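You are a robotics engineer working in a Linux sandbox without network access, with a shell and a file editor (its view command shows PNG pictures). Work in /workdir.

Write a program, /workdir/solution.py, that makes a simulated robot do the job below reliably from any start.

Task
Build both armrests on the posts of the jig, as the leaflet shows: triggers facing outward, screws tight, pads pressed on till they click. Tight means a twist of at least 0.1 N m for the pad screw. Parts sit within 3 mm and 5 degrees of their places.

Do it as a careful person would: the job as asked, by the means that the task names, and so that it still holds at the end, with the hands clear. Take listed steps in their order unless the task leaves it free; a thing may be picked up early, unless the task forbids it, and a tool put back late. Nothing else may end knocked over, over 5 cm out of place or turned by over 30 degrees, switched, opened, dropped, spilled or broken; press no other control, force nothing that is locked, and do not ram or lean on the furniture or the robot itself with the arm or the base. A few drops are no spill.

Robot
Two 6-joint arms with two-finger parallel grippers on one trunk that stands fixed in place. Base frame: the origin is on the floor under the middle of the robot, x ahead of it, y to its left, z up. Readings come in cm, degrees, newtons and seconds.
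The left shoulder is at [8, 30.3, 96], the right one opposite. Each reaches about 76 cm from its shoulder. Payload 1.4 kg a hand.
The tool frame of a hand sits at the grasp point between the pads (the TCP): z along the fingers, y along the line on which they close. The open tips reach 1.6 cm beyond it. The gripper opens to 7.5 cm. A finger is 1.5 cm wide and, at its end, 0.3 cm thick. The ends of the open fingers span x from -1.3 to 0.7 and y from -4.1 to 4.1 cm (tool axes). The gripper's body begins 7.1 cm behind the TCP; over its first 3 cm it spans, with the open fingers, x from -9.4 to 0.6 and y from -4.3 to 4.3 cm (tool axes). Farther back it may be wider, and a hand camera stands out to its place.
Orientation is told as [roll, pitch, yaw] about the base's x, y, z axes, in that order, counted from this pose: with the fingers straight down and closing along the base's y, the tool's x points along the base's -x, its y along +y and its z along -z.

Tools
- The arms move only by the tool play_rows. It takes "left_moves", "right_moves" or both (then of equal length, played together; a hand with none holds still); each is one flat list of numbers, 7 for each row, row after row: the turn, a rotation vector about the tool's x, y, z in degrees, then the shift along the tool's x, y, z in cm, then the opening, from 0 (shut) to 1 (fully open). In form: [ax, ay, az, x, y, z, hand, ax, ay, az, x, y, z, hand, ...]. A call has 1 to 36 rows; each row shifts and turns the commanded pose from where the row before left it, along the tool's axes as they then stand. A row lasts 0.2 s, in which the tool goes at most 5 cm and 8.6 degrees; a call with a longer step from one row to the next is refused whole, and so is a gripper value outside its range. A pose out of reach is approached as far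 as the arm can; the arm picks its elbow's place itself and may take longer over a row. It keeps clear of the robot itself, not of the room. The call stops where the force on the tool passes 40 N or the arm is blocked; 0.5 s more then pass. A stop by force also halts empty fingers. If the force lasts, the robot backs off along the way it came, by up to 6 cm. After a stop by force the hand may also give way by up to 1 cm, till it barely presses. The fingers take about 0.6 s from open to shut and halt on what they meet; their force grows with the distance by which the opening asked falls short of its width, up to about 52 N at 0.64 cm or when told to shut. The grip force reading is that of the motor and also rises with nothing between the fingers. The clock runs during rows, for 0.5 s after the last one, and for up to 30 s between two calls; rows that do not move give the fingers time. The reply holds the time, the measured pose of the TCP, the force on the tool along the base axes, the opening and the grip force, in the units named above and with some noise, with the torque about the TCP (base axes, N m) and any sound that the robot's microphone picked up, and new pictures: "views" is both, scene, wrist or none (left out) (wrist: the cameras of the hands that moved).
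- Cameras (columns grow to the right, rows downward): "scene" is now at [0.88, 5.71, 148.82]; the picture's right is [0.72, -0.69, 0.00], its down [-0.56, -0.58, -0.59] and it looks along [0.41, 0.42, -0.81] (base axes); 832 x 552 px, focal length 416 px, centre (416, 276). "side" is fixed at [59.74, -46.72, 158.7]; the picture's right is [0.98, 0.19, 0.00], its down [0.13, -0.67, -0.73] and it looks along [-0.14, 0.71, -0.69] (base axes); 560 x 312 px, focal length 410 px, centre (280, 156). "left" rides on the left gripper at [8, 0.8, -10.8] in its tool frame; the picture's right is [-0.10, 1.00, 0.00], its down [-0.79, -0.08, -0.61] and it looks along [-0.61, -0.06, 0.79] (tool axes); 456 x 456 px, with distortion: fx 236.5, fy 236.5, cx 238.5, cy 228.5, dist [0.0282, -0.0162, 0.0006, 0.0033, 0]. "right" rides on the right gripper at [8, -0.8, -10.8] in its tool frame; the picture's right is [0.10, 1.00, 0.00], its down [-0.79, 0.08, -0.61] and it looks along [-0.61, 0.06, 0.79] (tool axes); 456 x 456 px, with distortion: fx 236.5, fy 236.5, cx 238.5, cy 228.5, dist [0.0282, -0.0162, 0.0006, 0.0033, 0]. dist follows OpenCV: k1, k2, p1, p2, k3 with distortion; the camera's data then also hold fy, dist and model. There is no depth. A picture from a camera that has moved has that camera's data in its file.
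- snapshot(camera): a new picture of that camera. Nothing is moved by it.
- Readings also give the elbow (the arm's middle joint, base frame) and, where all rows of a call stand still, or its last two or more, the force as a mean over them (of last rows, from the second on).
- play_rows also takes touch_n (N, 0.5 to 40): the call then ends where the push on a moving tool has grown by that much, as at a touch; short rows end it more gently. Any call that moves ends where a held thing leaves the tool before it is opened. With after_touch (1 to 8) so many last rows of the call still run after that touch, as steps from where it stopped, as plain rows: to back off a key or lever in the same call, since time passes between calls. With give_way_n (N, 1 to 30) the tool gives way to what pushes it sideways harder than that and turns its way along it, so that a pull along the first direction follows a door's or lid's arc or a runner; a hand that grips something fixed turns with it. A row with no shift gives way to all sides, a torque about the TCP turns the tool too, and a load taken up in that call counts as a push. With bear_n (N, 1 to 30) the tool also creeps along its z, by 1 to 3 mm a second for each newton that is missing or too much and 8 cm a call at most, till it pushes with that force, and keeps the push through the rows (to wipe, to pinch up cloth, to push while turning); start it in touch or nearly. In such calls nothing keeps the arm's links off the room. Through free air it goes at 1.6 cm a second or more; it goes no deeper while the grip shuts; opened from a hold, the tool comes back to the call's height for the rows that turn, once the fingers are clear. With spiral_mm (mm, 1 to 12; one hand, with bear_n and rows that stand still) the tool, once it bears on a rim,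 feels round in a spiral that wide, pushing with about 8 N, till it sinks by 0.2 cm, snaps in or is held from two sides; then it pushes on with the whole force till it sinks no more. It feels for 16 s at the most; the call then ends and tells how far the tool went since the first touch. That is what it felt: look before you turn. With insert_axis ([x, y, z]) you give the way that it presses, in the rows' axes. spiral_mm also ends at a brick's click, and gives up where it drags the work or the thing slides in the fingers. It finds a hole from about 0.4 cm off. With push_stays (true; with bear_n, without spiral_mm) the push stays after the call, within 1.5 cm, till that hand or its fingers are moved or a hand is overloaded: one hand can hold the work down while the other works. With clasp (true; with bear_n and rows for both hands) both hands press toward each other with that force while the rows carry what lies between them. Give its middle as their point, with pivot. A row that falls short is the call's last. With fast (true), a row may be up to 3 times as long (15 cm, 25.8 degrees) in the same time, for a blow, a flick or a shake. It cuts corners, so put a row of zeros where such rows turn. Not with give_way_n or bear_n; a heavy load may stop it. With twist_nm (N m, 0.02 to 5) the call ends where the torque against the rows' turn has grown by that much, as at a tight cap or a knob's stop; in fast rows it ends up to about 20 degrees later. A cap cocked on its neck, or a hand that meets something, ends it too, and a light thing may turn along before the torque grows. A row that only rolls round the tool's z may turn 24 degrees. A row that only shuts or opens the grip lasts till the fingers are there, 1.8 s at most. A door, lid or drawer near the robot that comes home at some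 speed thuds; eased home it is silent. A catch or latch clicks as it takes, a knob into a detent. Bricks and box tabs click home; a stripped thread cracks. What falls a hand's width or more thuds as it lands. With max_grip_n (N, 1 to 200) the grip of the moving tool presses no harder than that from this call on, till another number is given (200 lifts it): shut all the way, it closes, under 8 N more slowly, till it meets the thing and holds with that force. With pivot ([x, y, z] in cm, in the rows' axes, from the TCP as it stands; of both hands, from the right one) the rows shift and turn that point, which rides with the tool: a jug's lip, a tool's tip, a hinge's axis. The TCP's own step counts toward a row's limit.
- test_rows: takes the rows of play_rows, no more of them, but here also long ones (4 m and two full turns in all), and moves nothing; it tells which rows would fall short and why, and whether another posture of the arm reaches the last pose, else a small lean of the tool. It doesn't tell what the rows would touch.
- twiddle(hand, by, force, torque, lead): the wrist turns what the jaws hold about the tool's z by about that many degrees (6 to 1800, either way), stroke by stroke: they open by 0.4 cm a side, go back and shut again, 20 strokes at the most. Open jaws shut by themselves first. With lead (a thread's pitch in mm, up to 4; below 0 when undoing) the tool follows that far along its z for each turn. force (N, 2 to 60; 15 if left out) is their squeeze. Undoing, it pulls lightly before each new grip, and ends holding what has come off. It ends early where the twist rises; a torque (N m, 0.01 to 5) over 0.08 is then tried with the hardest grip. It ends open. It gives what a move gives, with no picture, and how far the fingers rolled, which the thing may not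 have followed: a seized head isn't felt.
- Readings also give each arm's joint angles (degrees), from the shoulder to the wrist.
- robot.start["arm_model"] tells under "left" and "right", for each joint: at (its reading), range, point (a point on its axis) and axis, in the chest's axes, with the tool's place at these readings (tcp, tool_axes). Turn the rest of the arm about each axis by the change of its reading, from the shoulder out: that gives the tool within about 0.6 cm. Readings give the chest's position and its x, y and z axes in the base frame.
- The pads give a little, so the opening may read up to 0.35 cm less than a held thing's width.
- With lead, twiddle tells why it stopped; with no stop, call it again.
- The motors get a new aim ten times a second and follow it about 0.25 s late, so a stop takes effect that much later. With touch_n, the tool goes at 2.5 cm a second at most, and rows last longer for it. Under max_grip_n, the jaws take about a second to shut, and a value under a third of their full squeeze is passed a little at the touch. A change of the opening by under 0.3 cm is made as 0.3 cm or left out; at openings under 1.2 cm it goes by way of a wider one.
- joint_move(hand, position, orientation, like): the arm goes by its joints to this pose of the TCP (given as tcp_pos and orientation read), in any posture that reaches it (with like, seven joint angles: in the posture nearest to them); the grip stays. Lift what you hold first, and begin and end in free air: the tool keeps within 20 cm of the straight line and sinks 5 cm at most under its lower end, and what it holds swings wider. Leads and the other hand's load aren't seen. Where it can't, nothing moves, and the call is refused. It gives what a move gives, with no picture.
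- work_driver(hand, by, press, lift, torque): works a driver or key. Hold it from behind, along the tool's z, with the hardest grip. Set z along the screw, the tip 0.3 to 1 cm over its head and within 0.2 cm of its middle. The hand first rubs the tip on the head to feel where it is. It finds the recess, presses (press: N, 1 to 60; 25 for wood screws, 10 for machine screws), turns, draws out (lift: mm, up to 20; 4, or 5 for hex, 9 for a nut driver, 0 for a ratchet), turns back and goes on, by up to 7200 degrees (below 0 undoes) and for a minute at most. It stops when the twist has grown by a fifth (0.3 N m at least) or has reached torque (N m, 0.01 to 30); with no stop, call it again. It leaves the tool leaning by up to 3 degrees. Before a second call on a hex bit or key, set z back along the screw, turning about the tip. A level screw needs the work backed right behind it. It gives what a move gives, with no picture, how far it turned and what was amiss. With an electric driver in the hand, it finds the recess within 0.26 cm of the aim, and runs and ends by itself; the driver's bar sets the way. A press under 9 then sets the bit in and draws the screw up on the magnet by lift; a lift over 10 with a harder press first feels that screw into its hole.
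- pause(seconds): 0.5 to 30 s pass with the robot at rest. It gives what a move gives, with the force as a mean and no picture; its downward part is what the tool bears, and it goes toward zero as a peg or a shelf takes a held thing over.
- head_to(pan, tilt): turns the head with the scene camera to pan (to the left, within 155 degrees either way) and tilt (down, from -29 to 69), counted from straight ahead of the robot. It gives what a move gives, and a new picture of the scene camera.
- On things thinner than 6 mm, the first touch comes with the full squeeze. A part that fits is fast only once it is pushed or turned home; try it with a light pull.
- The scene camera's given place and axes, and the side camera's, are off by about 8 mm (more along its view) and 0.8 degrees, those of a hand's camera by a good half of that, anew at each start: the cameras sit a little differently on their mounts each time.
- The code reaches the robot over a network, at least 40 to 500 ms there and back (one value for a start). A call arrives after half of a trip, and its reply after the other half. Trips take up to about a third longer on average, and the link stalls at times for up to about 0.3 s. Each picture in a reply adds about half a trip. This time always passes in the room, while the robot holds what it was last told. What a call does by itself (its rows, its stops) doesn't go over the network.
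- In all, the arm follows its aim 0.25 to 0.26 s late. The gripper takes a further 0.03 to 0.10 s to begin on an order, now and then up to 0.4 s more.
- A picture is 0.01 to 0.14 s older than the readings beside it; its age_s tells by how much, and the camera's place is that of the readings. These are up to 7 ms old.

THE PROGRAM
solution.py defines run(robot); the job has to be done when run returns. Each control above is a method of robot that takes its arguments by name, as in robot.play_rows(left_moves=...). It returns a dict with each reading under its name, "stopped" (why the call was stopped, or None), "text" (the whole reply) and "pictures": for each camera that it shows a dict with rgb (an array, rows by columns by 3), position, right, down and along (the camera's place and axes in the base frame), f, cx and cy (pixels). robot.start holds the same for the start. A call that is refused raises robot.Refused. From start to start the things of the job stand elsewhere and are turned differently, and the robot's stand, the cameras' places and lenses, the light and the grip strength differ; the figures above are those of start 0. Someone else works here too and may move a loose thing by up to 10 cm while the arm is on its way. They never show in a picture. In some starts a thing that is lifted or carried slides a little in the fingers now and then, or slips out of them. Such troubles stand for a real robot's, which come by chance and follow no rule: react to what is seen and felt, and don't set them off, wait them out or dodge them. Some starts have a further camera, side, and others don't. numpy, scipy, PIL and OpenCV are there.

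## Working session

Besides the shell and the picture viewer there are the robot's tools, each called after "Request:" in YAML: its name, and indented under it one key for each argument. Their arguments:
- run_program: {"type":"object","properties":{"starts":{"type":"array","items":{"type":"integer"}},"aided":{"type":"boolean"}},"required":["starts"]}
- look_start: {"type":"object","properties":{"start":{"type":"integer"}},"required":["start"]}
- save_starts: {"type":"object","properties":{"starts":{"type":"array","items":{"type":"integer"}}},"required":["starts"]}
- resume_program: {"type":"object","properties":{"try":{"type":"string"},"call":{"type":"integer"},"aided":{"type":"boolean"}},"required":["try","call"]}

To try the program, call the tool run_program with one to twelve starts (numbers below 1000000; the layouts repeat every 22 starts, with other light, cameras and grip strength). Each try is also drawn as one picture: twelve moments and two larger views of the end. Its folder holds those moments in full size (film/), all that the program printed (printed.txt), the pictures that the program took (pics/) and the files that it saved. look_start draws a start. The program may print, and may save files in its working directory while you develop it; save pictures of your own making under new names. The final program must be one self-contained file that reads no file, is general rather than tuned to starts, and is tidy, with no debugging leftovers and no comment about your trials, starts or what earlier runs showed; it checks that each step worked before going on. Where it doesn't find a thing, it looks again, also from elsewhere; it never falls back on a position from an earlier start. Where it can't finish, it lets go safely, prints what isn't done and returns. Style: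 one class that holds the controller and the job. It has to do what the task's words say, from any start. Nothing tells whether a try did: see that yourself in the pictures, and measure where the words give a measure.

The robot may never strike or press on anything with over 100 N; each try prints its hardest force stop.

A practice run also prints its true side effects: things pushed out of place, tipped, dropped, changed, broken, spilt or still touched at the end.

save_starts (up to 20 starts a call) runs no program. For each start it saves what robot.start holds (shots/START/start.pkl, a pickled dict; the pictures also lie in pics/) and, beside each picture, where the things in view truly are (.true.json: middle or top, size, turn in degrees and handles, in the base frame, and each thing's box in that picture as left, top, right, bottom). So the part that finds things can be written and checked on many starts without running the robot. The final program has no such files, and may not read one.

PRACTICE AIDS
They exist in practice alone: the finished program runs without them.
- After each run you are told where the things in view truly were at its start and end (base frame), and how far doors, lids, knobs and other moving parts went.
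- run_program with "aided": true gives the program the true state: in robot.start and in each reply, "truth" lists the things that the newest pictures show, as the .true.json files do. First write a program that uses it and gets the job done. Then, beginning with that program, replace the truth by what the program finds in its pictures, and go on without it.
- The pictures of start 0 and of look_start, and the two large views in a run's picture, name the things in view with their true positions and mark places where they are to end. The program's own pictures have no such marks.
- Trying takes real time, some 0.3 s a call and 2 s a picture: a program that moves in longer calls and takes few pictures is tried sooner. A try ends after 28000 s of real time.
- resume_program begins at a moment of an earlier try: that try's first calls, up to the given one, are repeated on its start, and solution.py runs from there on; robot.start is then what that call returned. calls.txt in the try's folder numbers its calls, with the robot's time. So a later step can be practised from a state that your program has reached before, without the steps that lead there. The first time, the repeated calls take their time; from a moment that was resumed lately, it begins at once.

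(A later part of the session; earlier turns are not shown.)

```bash
cd /workdir; grep -E "MOVE|INSERTED|TROUBLE|GATHER|CHECKPOINT|FAILED|clutter|TIGHT|stopped|END|Trouble" runs/053_start1/notes.txt | cut -c1-150
```

```text
25 CHECKPOINT setup t=110 real=53
77 CHECKPOINT inventory t=428 real=350
78 MOVE column [31 -29] left 2.91 (1, 'column') False [71 67 44 30 113 27] [33 41 86 14 112 26]
110 INSERTED column 0.91 [0.02 -0.03]
110 CHECKPOINT column110 t=518 real=467
112 MOVE column [63 13] left 5.76 None False [6.04 68 44 40 49 -50] [67 51 79 1.62 94 4.75]
130 CHECKPOINT column130 t=580 real=516
133 MOVE column [30 -28] right 0.73 (-1, 'column') False [18 5.26 138 31 117 78] [24 44 73 37 101 22]
140 TROUBLE no free way for the left arm
152 CHECKPOINT column152 t=666 real=582
153 MOVE column [30 17] right 0.51 (-1, 'column') False [61 46 79 27 90 0.84] [24 44 73 37 101 22]
162 TROUBLE no free way for the left arm
175 CHECKPOINT column175 t=760 real=653
176 MOVE column [30 17] right 0.51 (-1, 'column') False [61 45 80 27 90 0.81] [24 44 73 37 101 22]
187 TROUBLE no free way for the left arm
199 CHECKPOINT column199 t=858 real=752
200 MOVE column [30 17] right 0.50 (-1, 'column') False [61 45 80 27 90 0.48] [24 44 73 37 101 22]
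212 TROUBLE no free way for the left arm
221 CHECKPOINT column221 t=952 real=858
222 MOVE column [30 17] right 0.50 (-1, 'column') False [61 45 80 27 90 0.72] [24 44 73 37 101 22]
231 TROUBLE no free way for the left arm
239 CHECKPOINT column239 t=1037 real=955
240 MOVE column [30 17] right 0.51 (-1, 'column') False [61 45 81 26 90 1.02] [24 44 73 37 101 22]
274 INSERTED column 0.90 [0.07 -0.03]
274 CHECKPOINT column274 t=1132 real=1026
276 MOVE trigger [25 11] right 2.77 (-1, 'trigger') False [57 43 100 15 66 -44] [23 43 74 33 102 20]
299 INSERTED trigger 0.94 [0.04 0.06]
299 CHECKPOINT trigger299 t=1207 real=1068
301 MOVE trigger [49 16] left 6.49 None False [4.79 60 72 49 69 89] [37 58 75 66 87 5.93]
321 CHECKPOINT trigger321 t=1270 real=1102
322 MOVE trigger [29 9.27] left 3.77 (1, 'trigger') False [41 20 148 -23 96 9.21] [29 48 68 33 106 25]
342 INSERTED trigger 0.88 [0.04 0.06]
342 CHECKPOINT trigger342 t=1316 real=1131
344 MOVE spring [45 -17] right 2.03 (-1, 'spring') False [19 35 116 -1.94 95 7.98] [21 43 73 33 85 -7.93]
372 INSERTED spring 0.93 [0.08 0.05]
372 CHECKPOINT spring372 t=1397 real=1185
374 MOVE spring [34 -6.55] left 2.46 (1, 'spring') False [52 38 114 -12 97 9.66] [27 42 78 21 88 -2.16]
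406 INSERTED spring 0.90 [0.06 0.11]
406 CHECKPOINT spring406 t=1472 real=1237
408 MOVE plate [51 -25] right 1.89 (-1, 'plate') False [4.60 41 104 7.40 84 -11] [24 43 70 41 101 22]
465 INSERTED plate 0.98 [0.07 -0.01]
465 CHECKPOINT plate465 t=1586 real=1326
469 MOVE plate [43 26] left 2.43 (1, 'plate') False [12 29 128 -2.91 109 34] [31 48 64 41 106 28]
503 INSERTED plate 0.86 [0.10 -0.05]
503 CHECKPOINT plate503 t=1683 real=1395
505 MOVE screw [41 13] left 3.42 (1, -3.6) False [43 46 110 18 122 -101] [30 49 68 23 110 23]
529 INSERTED screw 0.61 [0.09 0.60]
529 CHECKPOINT screw529 t=1753 real=1449
532 MOVE screw [35 -16] left 4.33 (1, 3.6) False [59 59 71 23 109 33] [12 53 73 43 46 107]
876 !! stopped None ['heard: thud']
880 INSERTED screw 0.25 [0.11 0.54]
880 CHECKPOINT screw880 t=2427 real=2756
883 MOVE screw [48 11] left 7.33 None False [23 44 100 6.17 91 2.98] [54 38 111 1.02 86 -5.06]
883 TROUBLE no free way for the left arm
885 CHECKPOINT screw885 t=2464 real=2796
886 MOVE screw [62 -23] right 8.29 None True [6.31 57 83 -4.93 88 -1.99] [15 22 150 -18 52 -51]
900 CHECKPOINT screw900 t=2520 real=2833
902 MOVE screw [48 12] left 7.01 None False [23 43 104 0.18 90 1.75] [54 37 114 -4.57 86 -4.98]
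913 CHECKPOINT screw913 t=2569 real=2867
915 MOVE screw [30 -15] right 6.49 None False [38 54 88 60 98 -20] [18 37 122 34 110 -55]
935 CHECKPOINT screw935 t=2636 real=2916
936 MOVE screw [30 -32] right 3.27 (-1, 3.6) False [-35 38 133 21 56 70] [22 43 78 18 98 9.38]
964 INSERTED screw 0.57 [0.12 0.65]
964 CHECKPOINT screw964 t=2708 real=2978
970 MOVE screw [30 -6.61] right 3.32 (-1, -3.6) False [62 57 90 54 120 -54] [26 29 101 9.22 101 12]
1011 INSERTED screw 0.65 [0.05 0.96]
1011 CHECKPOINT screw1011 t=2829 real=3078
1109 TROUBLE a screw does not come tight
1265 TROUBLE a screw does not come tight
1422 TROUBLE a screw does not come tight
1447 FAILED Traceback (most recent call last):
    raise Trouble('the screws could not be tightened')
devb.Trouble: the screws could not be tightened
1447 END t=3738 real=4081 cpu=419
```

View /workdir/runs/053_start1/film.png

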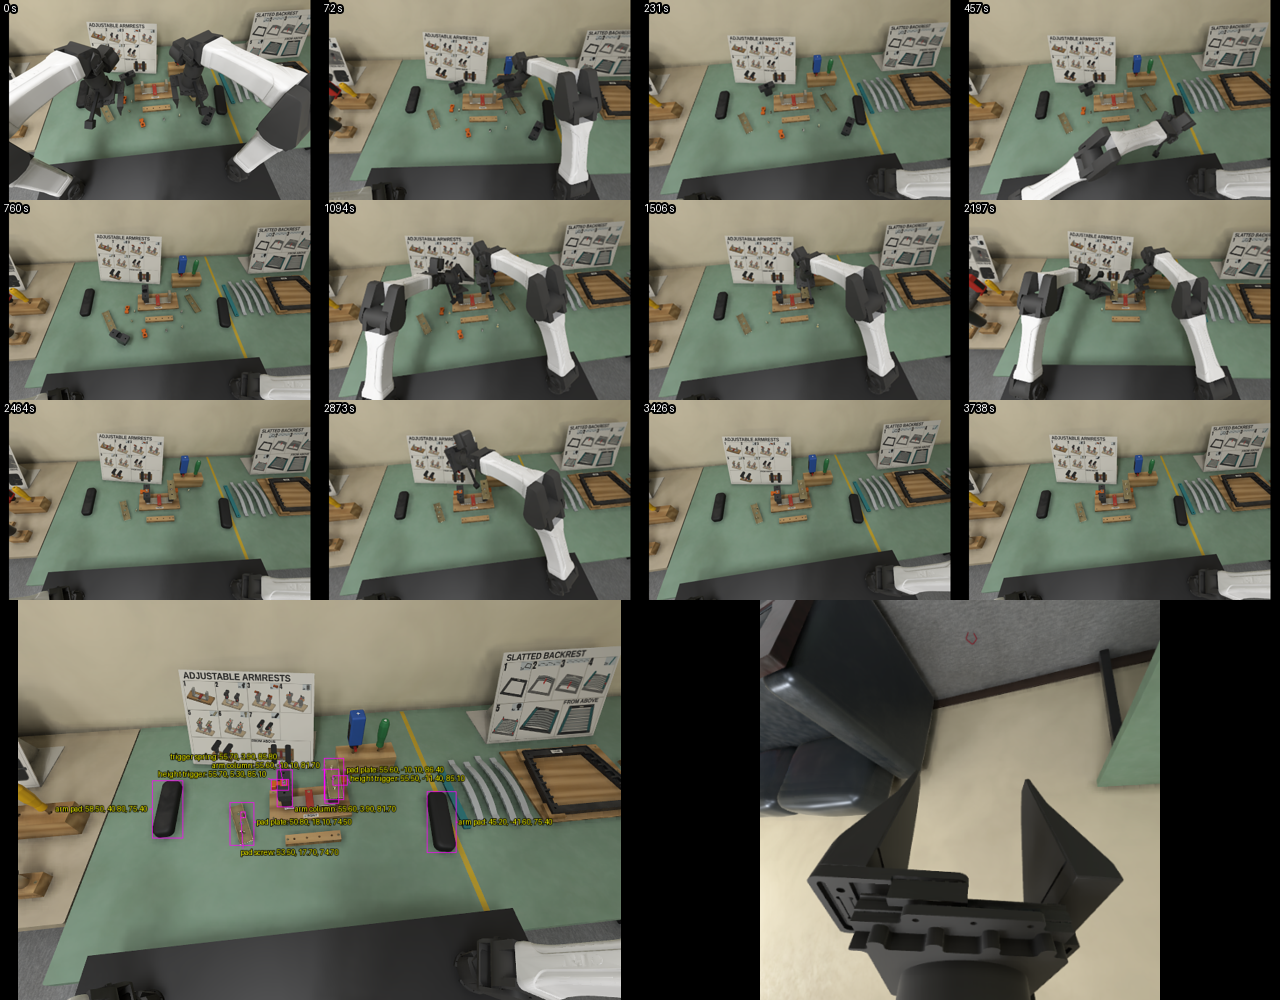

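```bash
cd /workdir; sed -n '/CHECKPOINT setup/,/CHECKPOINT inventory/p' runs/053_start1/notes.txt | cut -c1-330 | head -40
```

```text
25 CHECKPOINT setup t=110 real=53
27 stock [49 -3.05] [('pad', 57, 41, 0.73), ('pad', 43, -42, 0.67), ('col', 31, -29, 0.7), ('col', 63, 13, 0.61), ('pla', 43, 26, 0.8), ('pla', 51, -25, 0.66), ('tri', 33, 6, 0.73), ('tri', 49, 16, 0.66), ('scr', 41, 13, 0.4), ('scr', 36, -15, 0.36), ('scr', 48, 11, 0.23), ('scr', 62, -23, 0.21), ('spr', 34, -7, 0.64), ('spr', 4
28 stock [34 -6.55] [('tri', 33, 6, 0.73), ('scr', 35, -16, 0.6)]
29 stock [45 -17] [('pla', 51, -25, 0.39), ('spr', 45, -17, 0.67)]
30 stock [41 -54] []
32 stock [75 35] []
35 stock [69 -5.15] []
36 stock [66 -54] []
37 stock [42 -31] [('pla', 51, -25, 0.64)]
39 stock [60 13] [('tri', 49, 16, 0.77), ('scr', 48, 11, 0.63)]
41 stock [60 -29] [('pla', 51, -25, 0.55), ('scr', 62, -23, 0.57)]
42 stock [74 -27] []
44 stock [60 45] [('pad', 57, 41, 0.82)]
45 stock [42 29] [('pla', 43, 26, 0.48)]
46 stock [38 0.97] [('tri', 33, 6, 0.72)]
49 stock [28 -39] []
50 stock [48 -47] []
51 stock [54 -25] [('pla', 51, -25, 0.73), ('scr', 62, -23, 0.57), ('spr', 45, -17, 0.53)]
52 stock [42 -43] [('pad', 43, -42, 0.77)]
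54 stock [30 43] []
55 stock [30 17] [('tri', 33, 6, 0.72), ('scr', 41, 13, 0.67)]
57 stock [28 -23] [('col', 31, -30, 0.49)]
58 stock [74 -21] []
61 stock [60 25] []
62 stock [44 43] []
64 stock [70 -13] [('scr', 62, -23, 0.57)]
65 stock [66 -41] []
67 stock [44 15] [('pla', 43, 26, 0.74), ('tri', 49, 16, 0.67), ('scr', 41, 13, 0.71), ('scr', 48, 11, 0.63)]
68 stock [64 6.93] [('col', 63, 13, 0.37)]
71 stock [26 -3.02] [('tri', 33, 6, 0.5)]
72 stock [50 -21] [('pla', 51, -25, 0.72), ('scr', 62, -23, 0.57), ('spr', 45, -17, 0.7)]
74 stock [26 29] []
76 stock [28 -49] []
77 stock [32 -23] [('col', 31, -29, 0.61), ('scr', 35, -16, 0.66)]
77   truth 
77 CHECKPOINT inventory t=428 real=350
```

```bash
cd /workdir; awk '$1>=503 && $1<=600' runs/053_start1/notes.txt | grep -vE "settle|probe " | cut -c1-170 | head -70
```

```text
503 inspected [167 0.92 222 0.82] [-0.04 -0.09 -0.05 0.02 -0.24 -0.08]
503 INSERTED plate 0.86 [0.10 -0.05]
503   truth col(55.6 -10.0 81.7 y-90 t0) tri(55.6 5.3 85.1 y90 t0) spr(55.5 4.0 85.8 y69 t0) pla(55.5 3.9 86.4 y-90 t0) col(55.6 4.0 81.7 y90 t0) tri(55.6 -11.4 85.1 y-90
503 CHECKPOINT plate503 t=1683 real=1395
505 stock [42 13] [('scr', 41, 13, 0.67), ('scr', 48, 11, 0.65)]
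505 MOVE screw [41 13] left 3.42 (1, -3.6) False [43 46 110 18 122 -101] [30 49 68 23 110 23]
506 pre-grasp [0.90 0.90] [0.02 0.15 -0.00] [0.01 0.01 -0.02 -0.01 0.00 0.00]
510 gripped [-0.06 -0.12 0.04 0.03 -0.08 0.07] 0.96 28.30
515 measured [21 1.00 7.00 0.71 0.00 0.00 38 0.63] [0.06 -0.00 -0.11 1.65 -0.55 -1.58] [0.08 0.10 0.15 0.12 0.20 0.05] [0.02 0.09 0.12 0.09 -0.44 -0.14] [0.02 0.01 0.03 -
519 measured [21 1.00 6.00 0.50 0.00 0.00 35 0.60] [0.03 0.01 -0.03 0.60 -0.72 -0.67] [0.02 -0.06 -0.02 0.13 0.07 0.06] [-0.00 -0.00 -0.01 0.01 -0.06 -0.00] [0.02 0.01 0.
519 hover [-0.15 -0.03 2.04] [-1.02 -0.36 -0.79]
524 measured [21 1.00 6.00 0.50 0.00 0.00 36 0.69] [-0.01 0.01 0.00 0.36 0.33 -0.35] [-0.04 -0.00 0.01 0.07 -0.01 0.08] [0.01 0.00 -0.00 -0.03 0.00 0.06] [0.02 -0.00 0.03
524 hover [-0.11 -0.17 1.99] [-0.64 -0.34 -2.01]
525 probed [0.03 0.03 0.65]
525 down [0.03 0.03 0.65]
529 inspected [16 0.62 7.00 0.57] [-0.06 0.05 -0.08 1.16 0.03 0.03]
529 INSERTED screw 0.61 [0.09 0.60]
529   truth col(55.6 -10.0 81.7 y-90 t0) tri(55.6 5.3 85.1 y90 t0) spr(55.6 3.9 85.8 y66 t0) pla(55.6 3.9 86.4 y-91 t0) col(55.6 3.9 81.7 y90 t0) tri(55.6 -11.4 85.1 y-90
529 CHECKPOINT screw529 t=1753 real=1449
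532 stock [36 -16] [('scr', 35, -16, 0.69)]
532 MOVE screw [35 -16] left 4.33 (1, 3.6) False [59 59 71 23 109 33] [12 53 73 43 46 107]
535 pre-grasp [0.61 0.61] [0.41 0.21 0.01] [0.04 -0.02 0.04 0.01 0.01 0.00]
540 gripped [-0.01 -0.04 0.03 -0.51 0.09 0.03] 0.99 28.30
545 measured [12 0.75 14 0.79 55 0.47 45 0.91] [0.16 -0.01 -0.18 1.22 2.17 1.23] [0.02 0.01 0.04 0.01 -0.20 -0.19] [0.12 -0.00 0.08 0.15 -0.24 -0.04] [-0.06 0.01 0.01 -0.
550 measured [14 0.93 12 0.83 48 0.52 36 0.94] [0.09 0.00 0.01 -0.67 -1.56 -0.75] [-0.02 -0.03 0.01 0.10 -0.02 0.08] [-0.02 0.00 -0.02 -0.12 -0.04 -0.05] [-0.03 -0.00 -0.
550 hover [-0.11 -0.13 2.06] [-0.63 1.18 -0.14]
555 measured [12 0.92 11 0.73 49 0.53 38 0.97] [-0.04 0.00 -0.02 -0.70 1.09 -0.63] [0.04 0.05 0.01 -0.03 0.04 0.09] [-0.00 0.00 -0.01 -0.02 -0.01 -0.01] [-0.05 0.01 0.00 
555 hover [-0.05 -0.06 1.90] [-1.13 -0.41 -0.61]
560 measured [12 0.92 11 0.91 52 0.60 38 0.95] [0.00 -0.00 -0.00 -0.01 0.43 -0.03] [-0.00 -0.01 0.01 -0.01 -0.02 -0.08] [-0.01 -0.01 0.01 0.03 -0.02 0.01] [-0.05 0.00 0.0
560 hover [-0.08 -0.17 1.83] [0.00 -1.09 -1.16]
567 probed [-1.66 0.52 2.19]
572 measured [14 0.86 13 0.77 51 0.63 41 0.98] [0.09 0.00 -0.02 -0.42 -2.25 -0.26] [0.07 -0.02 0.00 -0.04 0.02 0.11] [-0.01 0.04 0.03 0.09 0.01 0.06] [0.02 -0.01 0.01 -0.
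572 hover [-0.14 -0.07 1.72] [-0.66 1.96 -2.13]
576 measured [14 0.86 12 0.67 49 0.57 40 0.97] [-0.04 0.00 -0.06 0.03 -0.11 0.04] [-0.09 -0.06 -0.09 0.15 -0.08 -0.18] [-0.02 0.00 -0.01 -0.03 0.05 -0.00] [0.05 -0.01 -0.
576 hover [0.21 -0.16 1.77] [-0.13 1.17 -2.74]
579 measured [12 0.67 11 0.73 47 0.60 41 0.93] [-0.03 -0.01 0.07 0.88 0.52 0.74] [0.01 0.00 0.03 -0.08 -0.06 -0.06] [-0.03 -0.02 0.00 -0.00 0.10 0.03] [0.01 0.01 -0.02 -0
579 hover [-0.10 -0.19 1.74] [0.61 -1.07 -2.81]
582 measured [14 0.86 12 0.75 47 0.53 40 0.97] [-0.01 -0.01 -0.00 0.96 0.18 0.88] [0.01 0.02 0.01 0.00 0.04 0.07] [0.02 0.02 0.01 0.07 -0.08 0.00] [0.03 0.01 -0.03 -0.09 
582 hover [-0.06 -0.15 1.75] [1.50 -1.12 -2.50]
589 probed [-1.68 0.48 2.41]
595 measured [15 0.80 12 0.83 47 0.55 35 0.97] [0.07 0.02 0.00 -1.13 -0.52 -0.75] [0.05 0.01 0.00 -0.08 0.24 0.13] [0.03 0.01 -0.02 0.02 -0.08 0.01] [0.02 0.00 0.00 -0.06
595 hover [-0.07 -0.08 1.77] [-1.32 -0.22 -1.73]
598 measured [14 0.79 13 0.77 50 0.56 40 0.95] [0.01 0.01 -0.01 -0.67 -0.33 -0.51] [0.02 0.01 0.00 -0.00 0.04 0.04] [0.01 -0.00 0.00 0.00 -0.03 -0.00] [0.01 0.01 0.00 -0.
598 hover [-0.04 -0.12 1.76] [-0.84 0.30 -2.80]
```

```bash
cd /workdir; awk '$1>=555 && $1<=568' runs/053_start1/notes.txt | grep -v measured | cut -c1-170; python3 ov.py 053_start1 4 o555 o560; cp v/a.png v/b.png; cat ov.py | head -20
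```

```text
555 hover [-0.05 -0.06 1.90] [-1.13 -0.41 -0.61]
555   settle [0.07 0.02 -0.09 0.41 -1.13 0.62] [12 53 68 50 46 105]
556   settle [-0.09 0.01 0.00 0.29 0.15 1.21] [12 53 68 49 47 105]
557   settle [0.11 -0.07 0.05 0.12 -0.44 1.27] [12 53 68 50 47 104]
558   settle [-0.04 0.03 -0.03 0.61 0.10 1.27] [12 53 68 49 46 104]
560 hover [-0.08 -0.17 1.83] [0.00 -1.09 -1.16]
561   probe 0.99 0.19 0 -0.04 0.70
562   probe 0.99 0.18 0 0.30 1.02
563   probe 0.99 0.16 0 -0.19 1.28
564   probe 0.99 0.08 0 -0.74 1.40
565   probe 0.99 -0.05 0 -0.90 1.40
566   probe 0.99 -0.20 0 -0.72 1.40
567   probe 0.99 -0.36 0 -1.06 1.40
567 probed [-1.66 0.52 2.19]
567   settle [0.71 1.60 -0.38 13 -4.82 2.74] [12 58 67 48 33 104]
568   settle [0.16 -0.08 0.18 2.01 -1.18 2.09] [12 54 67 51 45 103]
import sys,glob,cv2
from vis0 import tile
# ov.py run cols pattern...
run=sorted(glob.glob('runs/%s*'%sys.argv[1]))[-1];F=[f for p in sys.argv[3:] for f in sorted(glob.glob(f'{run}/o{p}*.jpg'))]
tile([cv2.imread(f) for f in F],int(sys.argv[2]),labels=[f.split('/')[-1][1:-4] for f in F])Traceback (most recent call last):
  File "/workdir/ov.py", line 5, in <module>
    tile([cv2.imread(f) for f in F],int(sys.argv[2]),labels=[f.split('/')[-1][1:-4] for f in F])
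    ~~~~^^^^^^^^^^^^^^^^^^^^^^^^^^^^^^^^^^^^^^^^^^^^^^^^^^^^^^^^^^^^^^^^^^^^^^^^^^^^^^^^^^^^^^^^
  File "/workdir/vis0.py", line 40, in tile
    h=max(i.shape[0] for i in ims); w=max(i.shape[1] for i in ims)
ValueError: max() iterable argument is empty
```

View /workdir/v/b.png

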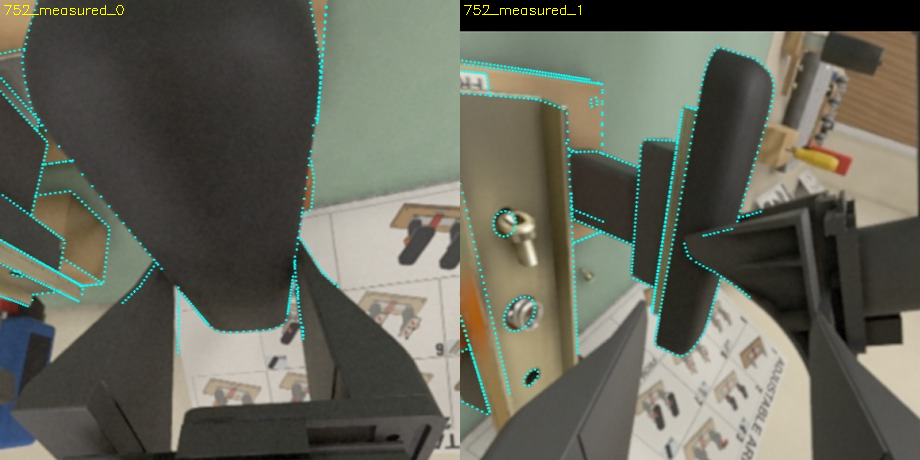

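```bash
cd /workdir; sed -i "s|^run=sorted(glob.glob('runs/%s\*'%sys.argv\[1\]))\[-1\]|run=(glob.glob('runs/%s'%sys.argv[1]) or sorted(glob.glob('runs/%s*'%sys.argv[1])))[-1]|" ov.py; sed -i 's|^d=$(ls -d runs/$1\* . tail -1)|d=$(ls -d runs/$1 2>/dev/null \|\| ls -d runs/$1* \| tail -1)|' nt.sh; python3 ov.py 053_start1 3 560 572; cp v/a.png v/b.png; ls runs/053_start1/pics | sed -n '1,3p;200,203p'; ls runs/053_start1/pics | wc -l
```

```text
000_left.json
000_left.png
000_right.json
1134_left.png
113_right.json
113_right.png
1144_right.json
884
```

View /workdir/v/b.png

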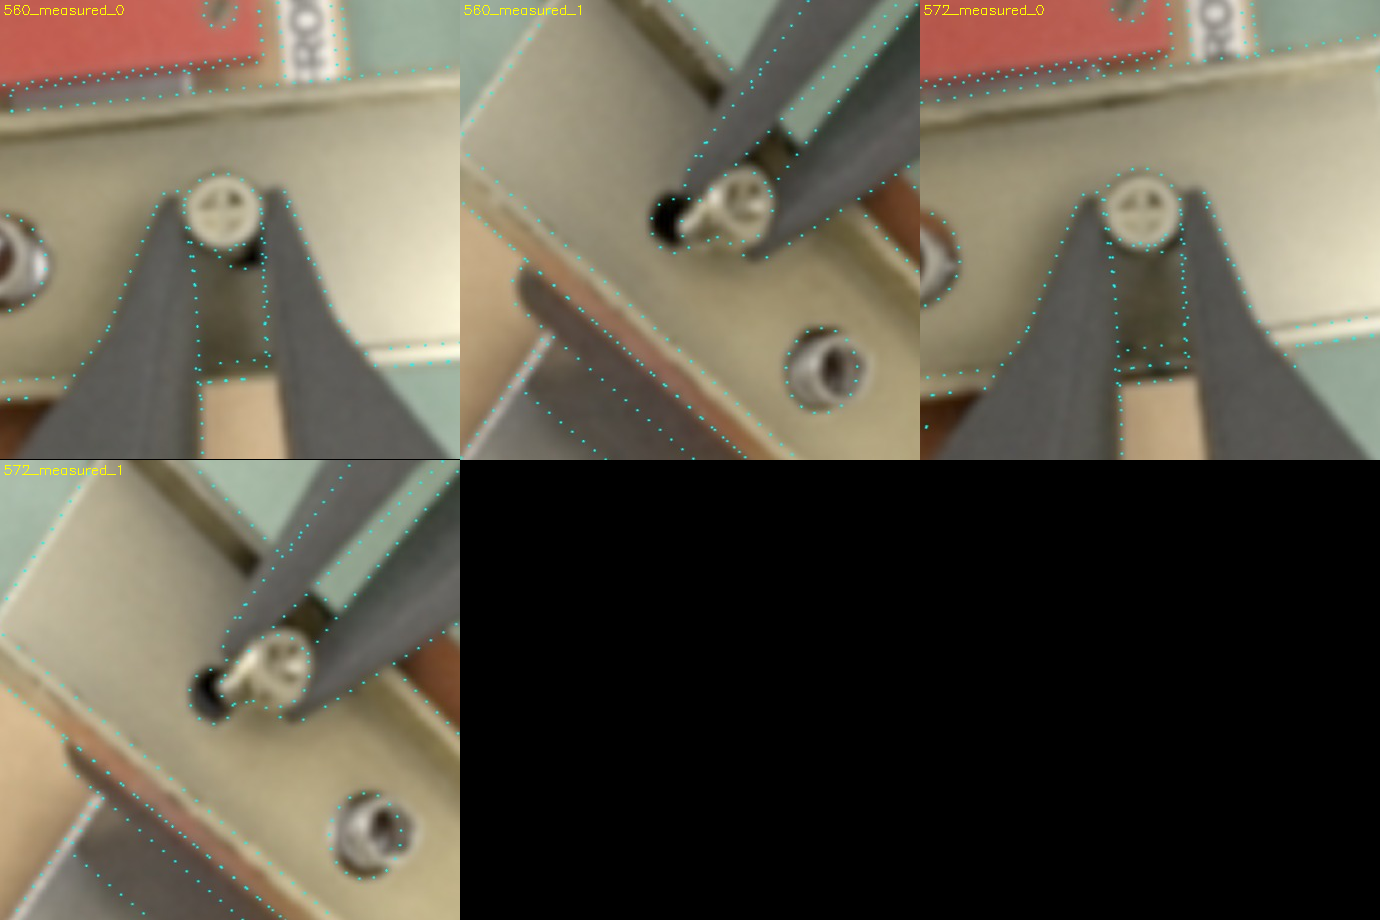

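```bash
cd /workdir; cat off2.py; sed -n '/^FINGER\b/,/^def hand_beads/p' src/a_geo.py | cut -c1-200 | head -40; grep -n -A8 "def hand_beads" src/a_geo.py
```

```text
from dv import *
import devb
class R: start={}
def load(state): return Dev(R,state)
def restore(D,L,i,cams):
    """put D into the state at log index i, with pictures from neighbouring snapshots"""
    for h,a in D.arms.items():
        s=L[i][3][h];a.read=s['read'];a.slack=s['slack'];a.base=s['base'];a.width=s['width'];a.offset=s['offset']
    D.reply={'pictures':{k:v for j in cams for k,v in L[j][2]['pictures'].items()}}
def pairs(L): return [i for i in range(1,len(L)-1) if L[i][0]==L[i+1][0]=='snapshot' and L[i-1][0]!='snapshot']
FINGER = finger_beads()
PALM = np.vstack([beads([x, -3.4, -7.9], [x, 3.4, -7.9], 4, 1.1) for x in (-0.3, -3, -5.8, -8.6)] + [
    beads([-4.4, 0, -11], [-4.4, 0, -17.5], 3, 3.4), beads([-8.4, -1, -10], [-8.4, 1, -10], 2, 1.5),
    beads([0, 0, -12.1], [6, 0, -12.1], 4, 1.0), beads([8.7, -0.6, -12], [8.7, 0.6, -12], 2, 1.9)])
ARM = [beads([0, 0, 8], [0, 0, 26.4], 4, 4.8), beads([-5, 0, 4], [-6, 0, 24.5], 5, 4.2),
       beads([0, 0, 4], [0, 0, 7.4], 2, 4.2)]


def hand_beads(opening):
172:def hand_beads(opening):
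173-    finger = FINGER + [0, opening / 2, 0, 0]
174-    return np.vstack([finger, finger * [1, -1, 1, 1], PALM])
175-
176-
177-def place_beads(pose, spheres):
178-    centres = apply(pose, spheres[:, :3])
179-    return np.concatenate([centres, np.broadcast_to(spheres[:, 3:], centres.shape[:-1] + (1,))], -1)
180-
```

```bash
cd /workdir; grep -n -A12 "def finger_beads" src/a_geo.py; cat > t70.py <<'E'
from off2 import *
L=pickle.load(open('runs/053_start1/log.pkl','rb'))
D=load('runs/053_start1/state_screw529.pkl')
a=D.arms['left'];J=D.jig.pose
col=D.posts[0].parts['column'].pose
for i in range(558,568):
    restore(D,L,i,[]);T=D.tool(a);hb=place_beads(T,hand_beads(a.width))
    k=np.argsort(hb[:,2]-hb[:,3])[:1]
    print(i,L[i][0],D.joints(a),'tip',apply(inv(J)@T,[0,0,1.6]),'z',(inv(J)@T)[:3,2],'x',(inv(J)@T)[:3,0],'F',L[i][2].get('left_wrist_force'),L[i][2].get('left_moment'))
    for p in ([0,0,1.6],[-1.3,0,0],[-2,0,-3],[-9.4,0,-7.1]): print('    ',p,apply(inv(J)@T,p),end='')
    print()
print(D.clearance(a,D.joints(a)))
E
python3 t70.py | cut -c1-230
```

```text
155:def finger_beads():
156-    """Points on one shut finger; its thickness grows along y."""
157-    levels = [1.55, 1.1, 0.6, 0, -0.9, -1.8, -3.3, -4.5, -5.1, -6.6]
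158-    backs = [-0.45, -0.85, -1.25, -1.75, -2.5, -3.3, -5, -7, -9.4, -9.4]
159-    thick = [0.3, 0.37, 0.45, 0.55, 0.8, 1.1, 1.55, 2.0, 2.2, 2.2]
160-    return np.vstack([beads([0.65, y, z], [back, y, z], int(2 + (0.65 - back) / 2.2), 0)
161-                      for z, back, t in zip(levels, backs, thick) for y in (0, t)])
162-
163-
164-FINGER = finger_beads()
165-PALM = np.vstack([beads([x, -3.4, -7.9], [x, 3.4, -7.9], 4, 1.1) for x in (-0.3, -3, -5.8, -8.6)] + [
166-    beads([-4.4, 0, -11], [-4.4, 0, -17.5], 3, 3.4), beads([-8.4, -1, -10], [-8.4, 1, -10], 2, 1.5),
167-    beads([0, 0, -12.1], [6, 0, -12.1], 4, 1.0), beads([8.7, -0.6, -12], [8.7, 0.6, -12], 2, 1.9)])
558 play_rows [ 12.11  52.76  68.47  48.73  46.3  104.47] tip [-3.45  6.92 13.4 ] z [-0.01 -0.69 -0.72] x [-0.02 -0.72  0.69] F [-0.1, 0.0, 0.0] [-0.04, -0.03, 0.03]
     [0, 0, 1.6] [-3.45  6.92 13.4 ]     [-1.3, 0, 0] [-3.4   8.97 13.65]     [-2, 0, -3] [-3.35 11.55 15.32]     [-9.4, 0, -7.1] [-3.12 19.72 13.13]
559 snapshot [ 12.11  52.76  68.47  48.73  46.3  104.47] tip [-3.45  6.92 13.4 ] z [-0.01 -0.69 -0.72] x [-0.02 -0.72  0.69] F None None
     [0, 0, 1.6] [-3.45  6.92 13.4 ]     [-1.3, 0, 0] [-3.4   8.97 13.65]     [-2, 0, -3] [-3.35 11.55 15.32]     [-9.4, 0, -7.1] [-3.12 19.72 13.13]
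560 snapshot [ 12.11  52.76  68.47  48.73  46.3  104.47] tip [-3.45  6.92 13.4 ] z [-0.01 -0.69 -0.72] x [-0.02 -0.72  0.69] F None None
     [0, 0, 1.6] [-3.45  6.92 13.4 ]     [-1.3, 0, 0] [-3.4   8.97 13.65]     [-2, 0, -3] [-3.35 11.55 15.32]     [-9.4, 0, -7.1] [-3.12 19.72 13.13]
561 play_rows [ 12.07  53.16  68.44  48.69  45.81 104.47] tip [-3.5   6.88 13.21] z [-0.02 -0.7  -0.71] x [-0.02 -0.71  0.7 ] F [-2.4, 0.0, 0.9] [0.05, -0.04, 0.04]
     [0, 0, 1.6] [-3.5   6.88 13.21]     [-1.3, 0, 0] [-3.44  8.92 13.44]     [-2, 0, -3] [-3.37 11.52 15.1 ]     [-9.4, 0, -7.1] [-3.17 19.68 12.85]
562 play_rows [ 12.07  53.47  68.17  49.03  45.19 104.47] tip [-3.58  6.78 13.21] z [-0.03 -0.71 -0.71] x [-0.01 -0.71  0.71] F [-6.5, -0.4, 0.3] [-0.06, -0.01, 0.03]
     [0, 0, 1.6] [-3.58  6.78 13.21]     [-1.3, 0, 0] [-3.52  8.83 13.42]     [-2, 0, -3] [-3.43 11.45 15.06]     [-9.4, 0, -7.1] [-3.23 19.58 12.74]
563 play_rows [ 12.01  54.12  68.06  48.54  43.39 104.47] tip [-3.61  6.53 13.23] z [-0.03 -0.73 -0.69] x [-0.01 -0.69  0.73] F [-1.5, 0.4, 2.8] [0.05, -0.05, 0.04]
     [0, 0, 1.6] [-3.61  6.53 13.23]     [-1.3, 0, 0] [-3.54  8.59 13.38]     [-2, 0, -3] [-3.43 11.25 14.93]     [-9.4, 0, -7.1] [-3.21 19.3  12.37]
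564 play_rows [ 12.01  54.66  68.11  47.98  41.51 104.47] tip [-3.7   6.24 13.31] z [-0.04 -0.75 -0.66] x [-0.01 -0.66  0.75] F [0.2, 0.4, 3.2] [0.07, -0.1, -0.05]
     [0, 0, 1.6] [-3.7   6.24 13.31]     [-1.3, 0, 0] [-3.62  8.3  13.4 ]     [-2, 0, -3] [-3.49 11.01 14.86]     [-9.4, 0, -7.1] [-3.25 18.98 12.04]
565 play_rows [ 11.96  55.44  67.94  47.83  39.07 104.49] tip [-3.87  5.95 13.43] z [-0.06 -0.77 -0.63] x [ 0.   -0.63  0.77] F [2.1, 0.5, 4.3] [0.11, -0.04, -0.01]
     [0, 0, 1.6] [-3.87  5.95 13.43]     [-1.3, 0, 0] [-3.78  8.01 13.43]     [-2, 0, -3] [-3.6  10.77 14.79]     [-9.4, 0, -7.1] [-3.37 18.62 11.65]
566 play_rows [ 11.82  56.44  67.44  48.01  36.42 104.41] tip [-3.99  5.74 13.58] z [-0.07 -0.8  -0.6 ] x [ 0.01 -0.6   0.8 ] F [-3.1, 0.5, 4.4] [0.07, -0.04, 0.05]
     [0, 0, 1.6] [-3.99  5.74 13.58]     [-1.3, 0, 0] [-3.89  7.79 13.49]     [-2, 0, -3] [-3.67 10.61 14.72]     [-9.4, 0, -7.1] [-3.46 18.32 11.25]
567 play_rows [ 11.63  57.61  67.09  47.67  33.18 104.39] tip [-4.06  5.52 13.73] z [-0.09 -0.83 -0.55] x [ 0.03 -0.56  0.83] F [0.5, 0.9, 5.5] [0.03, 0.0, 0.0]
     [0, 0, 1.6] [-4.06  5.52 13.73]     [-1.3, 0, 0] [-3.95  7.57 13.53]     [-2, 0, -3] [-3.7  10.44 14.61]     [-9.4, 0, -7.1] [-3.52 17.96 10.73]
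-0.0681735706760549
```

```bash
cd /workdir; cat src/b4_detect.py | cut -c1-190
```

```text
# ---------------------------------------------------------------- finding loose parts

# Colour against the mat, its spread, and the cell size (cm) at which a part is searched for.
LOOKS = {
    'pad': ([0.16, 0.13, -1.15], [0.05, 0.06, 0.4], 0.5),
    'column': ([0.16, 0.13, -0.95], [0.05, 0.06, 0.5], 0.4),
    'plate': ([0.21, -0.1, 0.05], [0.045, 0.08, 0.55], 0.3),
    'trigger': ([0.72, -0.43, -0.5], [0.17, 0.22, 0.6], 0.2),
    'screw': ([0.21, -0.14, -0.2], [0.06, 0.07, 0.7], 0.1),
    'spring': ([0.15, 0.06, -0.3], [0.05, 0.06, 0.9], 0.1),
}


def likeness(colour, kind):
    """How much of each colour is that of a part; small parts are seen blended with the mat."""
    mean, spread = np.float32(LOOKS[kind][:2])
    share = np.clip(colour[..., :1] / mean[0], 0, 1) if kind in SHINY else np.float32([1])
    return share[..., 0] / (1 + (((colour - share * mean) / spread) ** 2).sum(-1) ** 2 / 25)


def silhouettes(view, items, margin):
    mask = np.zeros(view.rgb.shape[:2], np.uint8)
    for item in items:
        local = inv(world(view.camera)) @ world(item)
        for part in MODELS[item.kind]:
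            corners = apply(local, part.points)
            if corners[:, 2].min() > 1:
                cv2.fillConvexPoly(mask, cv2.convexHull(pixels(view, corners).round().astype(np.int32)), 1)
    return cv2.dilate(mask, np.ones((2 * margin + 1,) * 2))


def stencil(kind, pose, eye, middle, cell, half):
    """Weights that favour a part's silhouette, as the eye sees it on a level plane, and those of a band round it."""
    mask = np.zeros((2 * half + 1,) * 2, np.uint8)
    for part in MODELS[kind]:
        rays = apply(pose, part.points) - eye
        corners = (eye + rays * (middle[2] - eye[2]) / np.minimum(rays[:, 2:], -1) - middle)[:, :2] / cell + half
        cv2.fillConvexPoly(mask, cv2.convexHull((16 * corners).round().astype(np.int32)), 1, shift=4)
    band = cv2.dilate(mask, cv2.getStructuringElement(cv2.MORPH_ELLIPSE, (9, 9))) - cv2.dilate(mask, np.ones((3, 3)))
    return np.float32(mask / mask.sum()), np.float32(band / max(band.sum(), 1))


def detect(view, kind, known, centre, reach, count, rests=1):
    """The likeliest poses of a kind of part on the table near a place, as (score, pose), best first."""
    cell, eye = LOOKS[kind][2], world(view.camera)[:3, 3]
    corners = np.vstack([part.points for part in MODELS[kind]])
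    size = np.ptp(corners, axis=0)
    height = TABLE + (0.4 if kind == 'screw' else size[2] / 2)
    half = int(0.75 * size.max() / cell) + 6
    steps = np.arange(-int(reach / cell) - 2 * half, int(reach / cell) + 2 * half + 1) * cell
    spots = np.dstack([*np.meshgrid(centre[0] + steps, centre[1] + steps), np.full((len(steps),) * 2, height)])
    uv = project(view, spots.reshape(-1, 3)).reshape(len(steps), -1, 2).astype(np.float32)
    covered = silhouettes(view, known + view.robot_parts, 2) > 0
    alike = likeness(view.colour, kind)
    busy = np.maximum(alike, (0.9 if kind in SHINY else 0.5) * np.clip(view.colour[..., 0] / 0.15, 0, 1))
    alike, busy = (cv2.remap(np.float32(np.where(covered, 0.15, layer)), uv, None, cv2.INTER_LINEAR, borderValue=0.15)
                   for layer in (alike, busy))
    width = np.sqrt(size.min() * size.max()) / cell
    blobs = cv2.GaussianBlur(alike, (0, 0), 0.3 * width) - cv2.GaussianBlur(busy, (0, 0), 0.9 * width)
    blobs[norm(spots[..., :2] - centre[:2]) > reach] = 0

    def match(at, rest, yaw, slack):
        window = tuple(slice(k - half - slack, k + half + slack + 1) for k in at)
        inside, band = stencil(kind, flat(*spots[at][:2], yaw) @ rest, eye, spots[at], cell, half)
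        scores = cv2.matchTemplate(alike[window], inside, cv2.TM_CCORR) - cv2.matchTemplate(busy[window], band, cv2.TM_CCORR)
        _, score, _, place = cv2.minMaxLoc(scores)
        return score, (at[0] + place[1] - slack, at[1] + place[0] - slack), rest, yaw

    found = []
    for _ in range(count):
        seed = np.unravel_index(blobs.argmax(), blobs.shape)
        if blobs[seed] < 0.06:
            break
        best = max((match(seed, rest, yaw, half // 2) for rest, period in RESTS[kind][:rests] for yaw in range(0, period, 12)), key=first)
        for turn in (6, 3, 2):
            best = max((match(best[1], best[2], best[3] + k * turn, half // 6) for k in (-2, -1, 0, 1, 2)), key=first)
        found.append((best[0], flat(*spots[best[1]][:2], best[3]) @ best[2]))
        blobs[norm(spots - spots[seed]) < 0.6 * size.min() + 0.3] = 0
        blobs[(abs(apply(inv(found[-1][1]), spots)[..., :2]) < size[:2] / 2 + 0.2 * size.max() + 0.4).all(-1)
              & (norm(spots[..., :2] - found[-1][1][:2, 3]) < size.max())] = 0
    found.sort(key=first, reverse=True)
    return [(score, pose) for k, (score, pose) in enumerate(found)
            if all(norm(pose[:2, 3] - better[:2, 3]) > 0.8 * size.min() + 0.3 for _, better in found[:k])]


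def loosened(kind, pose, sigma, pivot=None, parent=None):
    """A body that a fit may shift and turn about a pivot."""
    pivot = pose if pivot is None else pivot
    return body(kind, inv(pivot) @ pose, body('block', pivot, parent, sigma))


def resting(kind, pose, spread=0.6, turn=6):
    """A body that may slide and turn on the table."""
    part = loosened(kind, pose, [spread, spread, 0.04, 0.15, 0.15, turn], shift(*pose[:3, 3]))
    part.loose = True
    return part


def brightness(view, pose, points):
    uv = project(view, apply(pose, points)).astype(np.float32)
    return cv2.remap(view.colour[..., 2], uv[None], None, cv2.INTER_LINEAR, borderMode=cv2.BORDER_REPLICATE)[0]


def turned_right(view, kind, pose):
    """Of a pose and its half turn, the one in which a column's slot or a trigger's cup lies where the picture has it."""
    def evidence(option):
        if kind == 'column':
            gap, wall = ([[x, y, 8.4] for x in (1.35, 1.5, 1.65) for y in ys] for ys in (np.linspace(-0.5, 0.5, 5), (-2, -1.6, 1.6, 2)))
        else:
            gap, wall = disc(-1.35, 0, 1.45, 0.35), disc(-1.35, 0, 1.45, 0.9)
        return abs(brightness(view, option, gap) - np.median(brightness(view, option, wall))).mean()

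    return max(pose, pose @ rot(Z, 180), key=evidence) if kind in ('column', 'trigger') else pose


def recognise(view, kind, pose, known):
    """Fit a part's outline from a rough pose; returns the pose, and the share of the outline that lies on edges."""
    part = resting(kind, turned_right(view, kind, pose), turn=20 if kind == 'screw' else 6)
    seen, share = fit([(view, part)], known + [part], (3, 3, 2, 2) if kind in SHINY else (6, 5, 4, 3, 2, 2), 3)[0]
    return turned_right(view, kind, world(part)), share * (seen > 10)


def in_view(view, points, others, margin=0.5):
    uv = project(view, points)
    inside = (uv > 30).all(1) & (uv < np.array(view.rgb.shape[1::-1]) - 30).all(1)
    return inside & ~hidden(points, world(view.camera)[:3, 3], [(item, margin) for item in others + view.robot_parts])


def clutter(view, plate, others):
    """How strongly something stands out against the floor of a plate, and where along the plate that is."""
    x, y = np.meshgrid(np.arange(-1.6, 1.65, 0.1), np.arange(-6.8, 6.85, 0.1))
    floor = np.c_[x.ravel(), y.ravel(), np.full(x.size, 0.2)]
    grey = brightness(view, plate.pose, floor).reshape(x.shape)
    plain = np.minimum(np.hypot(x, y) - 0.72, np.hypot(x, abs(y) - 3.6) - 0.41) > 0.25
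    plain &= in_view(view, apply(plate.pose, floor), others, 0.3).reshape(x.shape)
    odd = plain * np.minimum(abs(grey - median_filter(grey, (55, 1), mode='mirror')), 0.5)
    odd = cv2.GaussianBlur(odd, (0, 0), 3.5, borderType=cv2.BORDER_CONSTANT)
    return odd.max(), y.ravel()[odd.argmax()]


def patches(view, mask, least, height):
    """For each patch of at least so many pixels in a mask, where its rays meet a level plane."""
    _, labels, stats, _ = cv2.connectedComponentsWithStats(mask.astype(np.uint8))
    return [on_plane(view, np.argwhere(labels == k)[:, ::-1], height) for k in np.nonzero(stats[1:, 4] >= least)[0] + 1]


def zone(pose, *boxes):
    """Room that the arms keep out of."""
    item = body('block', pose)
    item.boxes = boxes
    return item
```

```bash
cd /workdir; cat >> off2.py <<'E'
def view_at(D,L,i):
    restore(D,L,i,[i]);n=[k for k in L[i][2]['pictures'] if k in('left','right')][0]
    return D.views(D.arms[n])[0]
def loadrun(run,state):
    f=sorted(glob.glob('runs/%s/state_%s*.pkl'%(run,state)))[0];D=load(f);D.out=sys.stdout
    return D,pickle.load(open('runs/%s/log.pkl'%run,'rb'))
E
cat > t71.py <<'E'
from off2 import *
from vis0 import tile
D,L=loadrun('053_start1','inventory');ims=[]
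known=[t for t in D.things if not t.loose]
for i in (28,46,71,374):
    v=view_at(D,L,i);v.hand.sigma=None;c=np.array([34,-6.6,74.9])
    r=detect(v,'spring',known,c,13,8,9)
    print(i,norm(world(v.camera)[:3,3]-c),[(round(s,2),fmt(p[:2,3]),round(recognise(v,'spring',p,known)[1],2)) for s,p in r[:4]])
    ims.append(overlay(v,[body('spring',r[0][1])],box=around(v,c,50),sc=3.5,gam=1))
tile(ims,4)
E
python3 t71.py; cp v/a.png v/b.png
```

```text
28 22.10897781265833 [(0.58, '[34 -6.60]', np.float64(0.63)), (0.28, '[36 -16]', np.float64(0.32))]
46 23.823455809811694 [(0.1, '[36 -15]', np.float64(0.19)), (0.09, '[40 5.10]', np.float64(0.47))]
71 19.436344614613933 [(0.41, '[39 -15]', np.float64(0.29)), (0.35, '[41 -15]', np.float64(0.07)), (0.19, '[35 -15]', np.float64(0.19)), (0.08, '[31 -4.90]', np.float64(0.0))]
374 21.774690520043634 [(0.55, '[34 -6.50]', np.float64(1.0)), (0.15, '[36 -15]', np.float64(0.4))]
```

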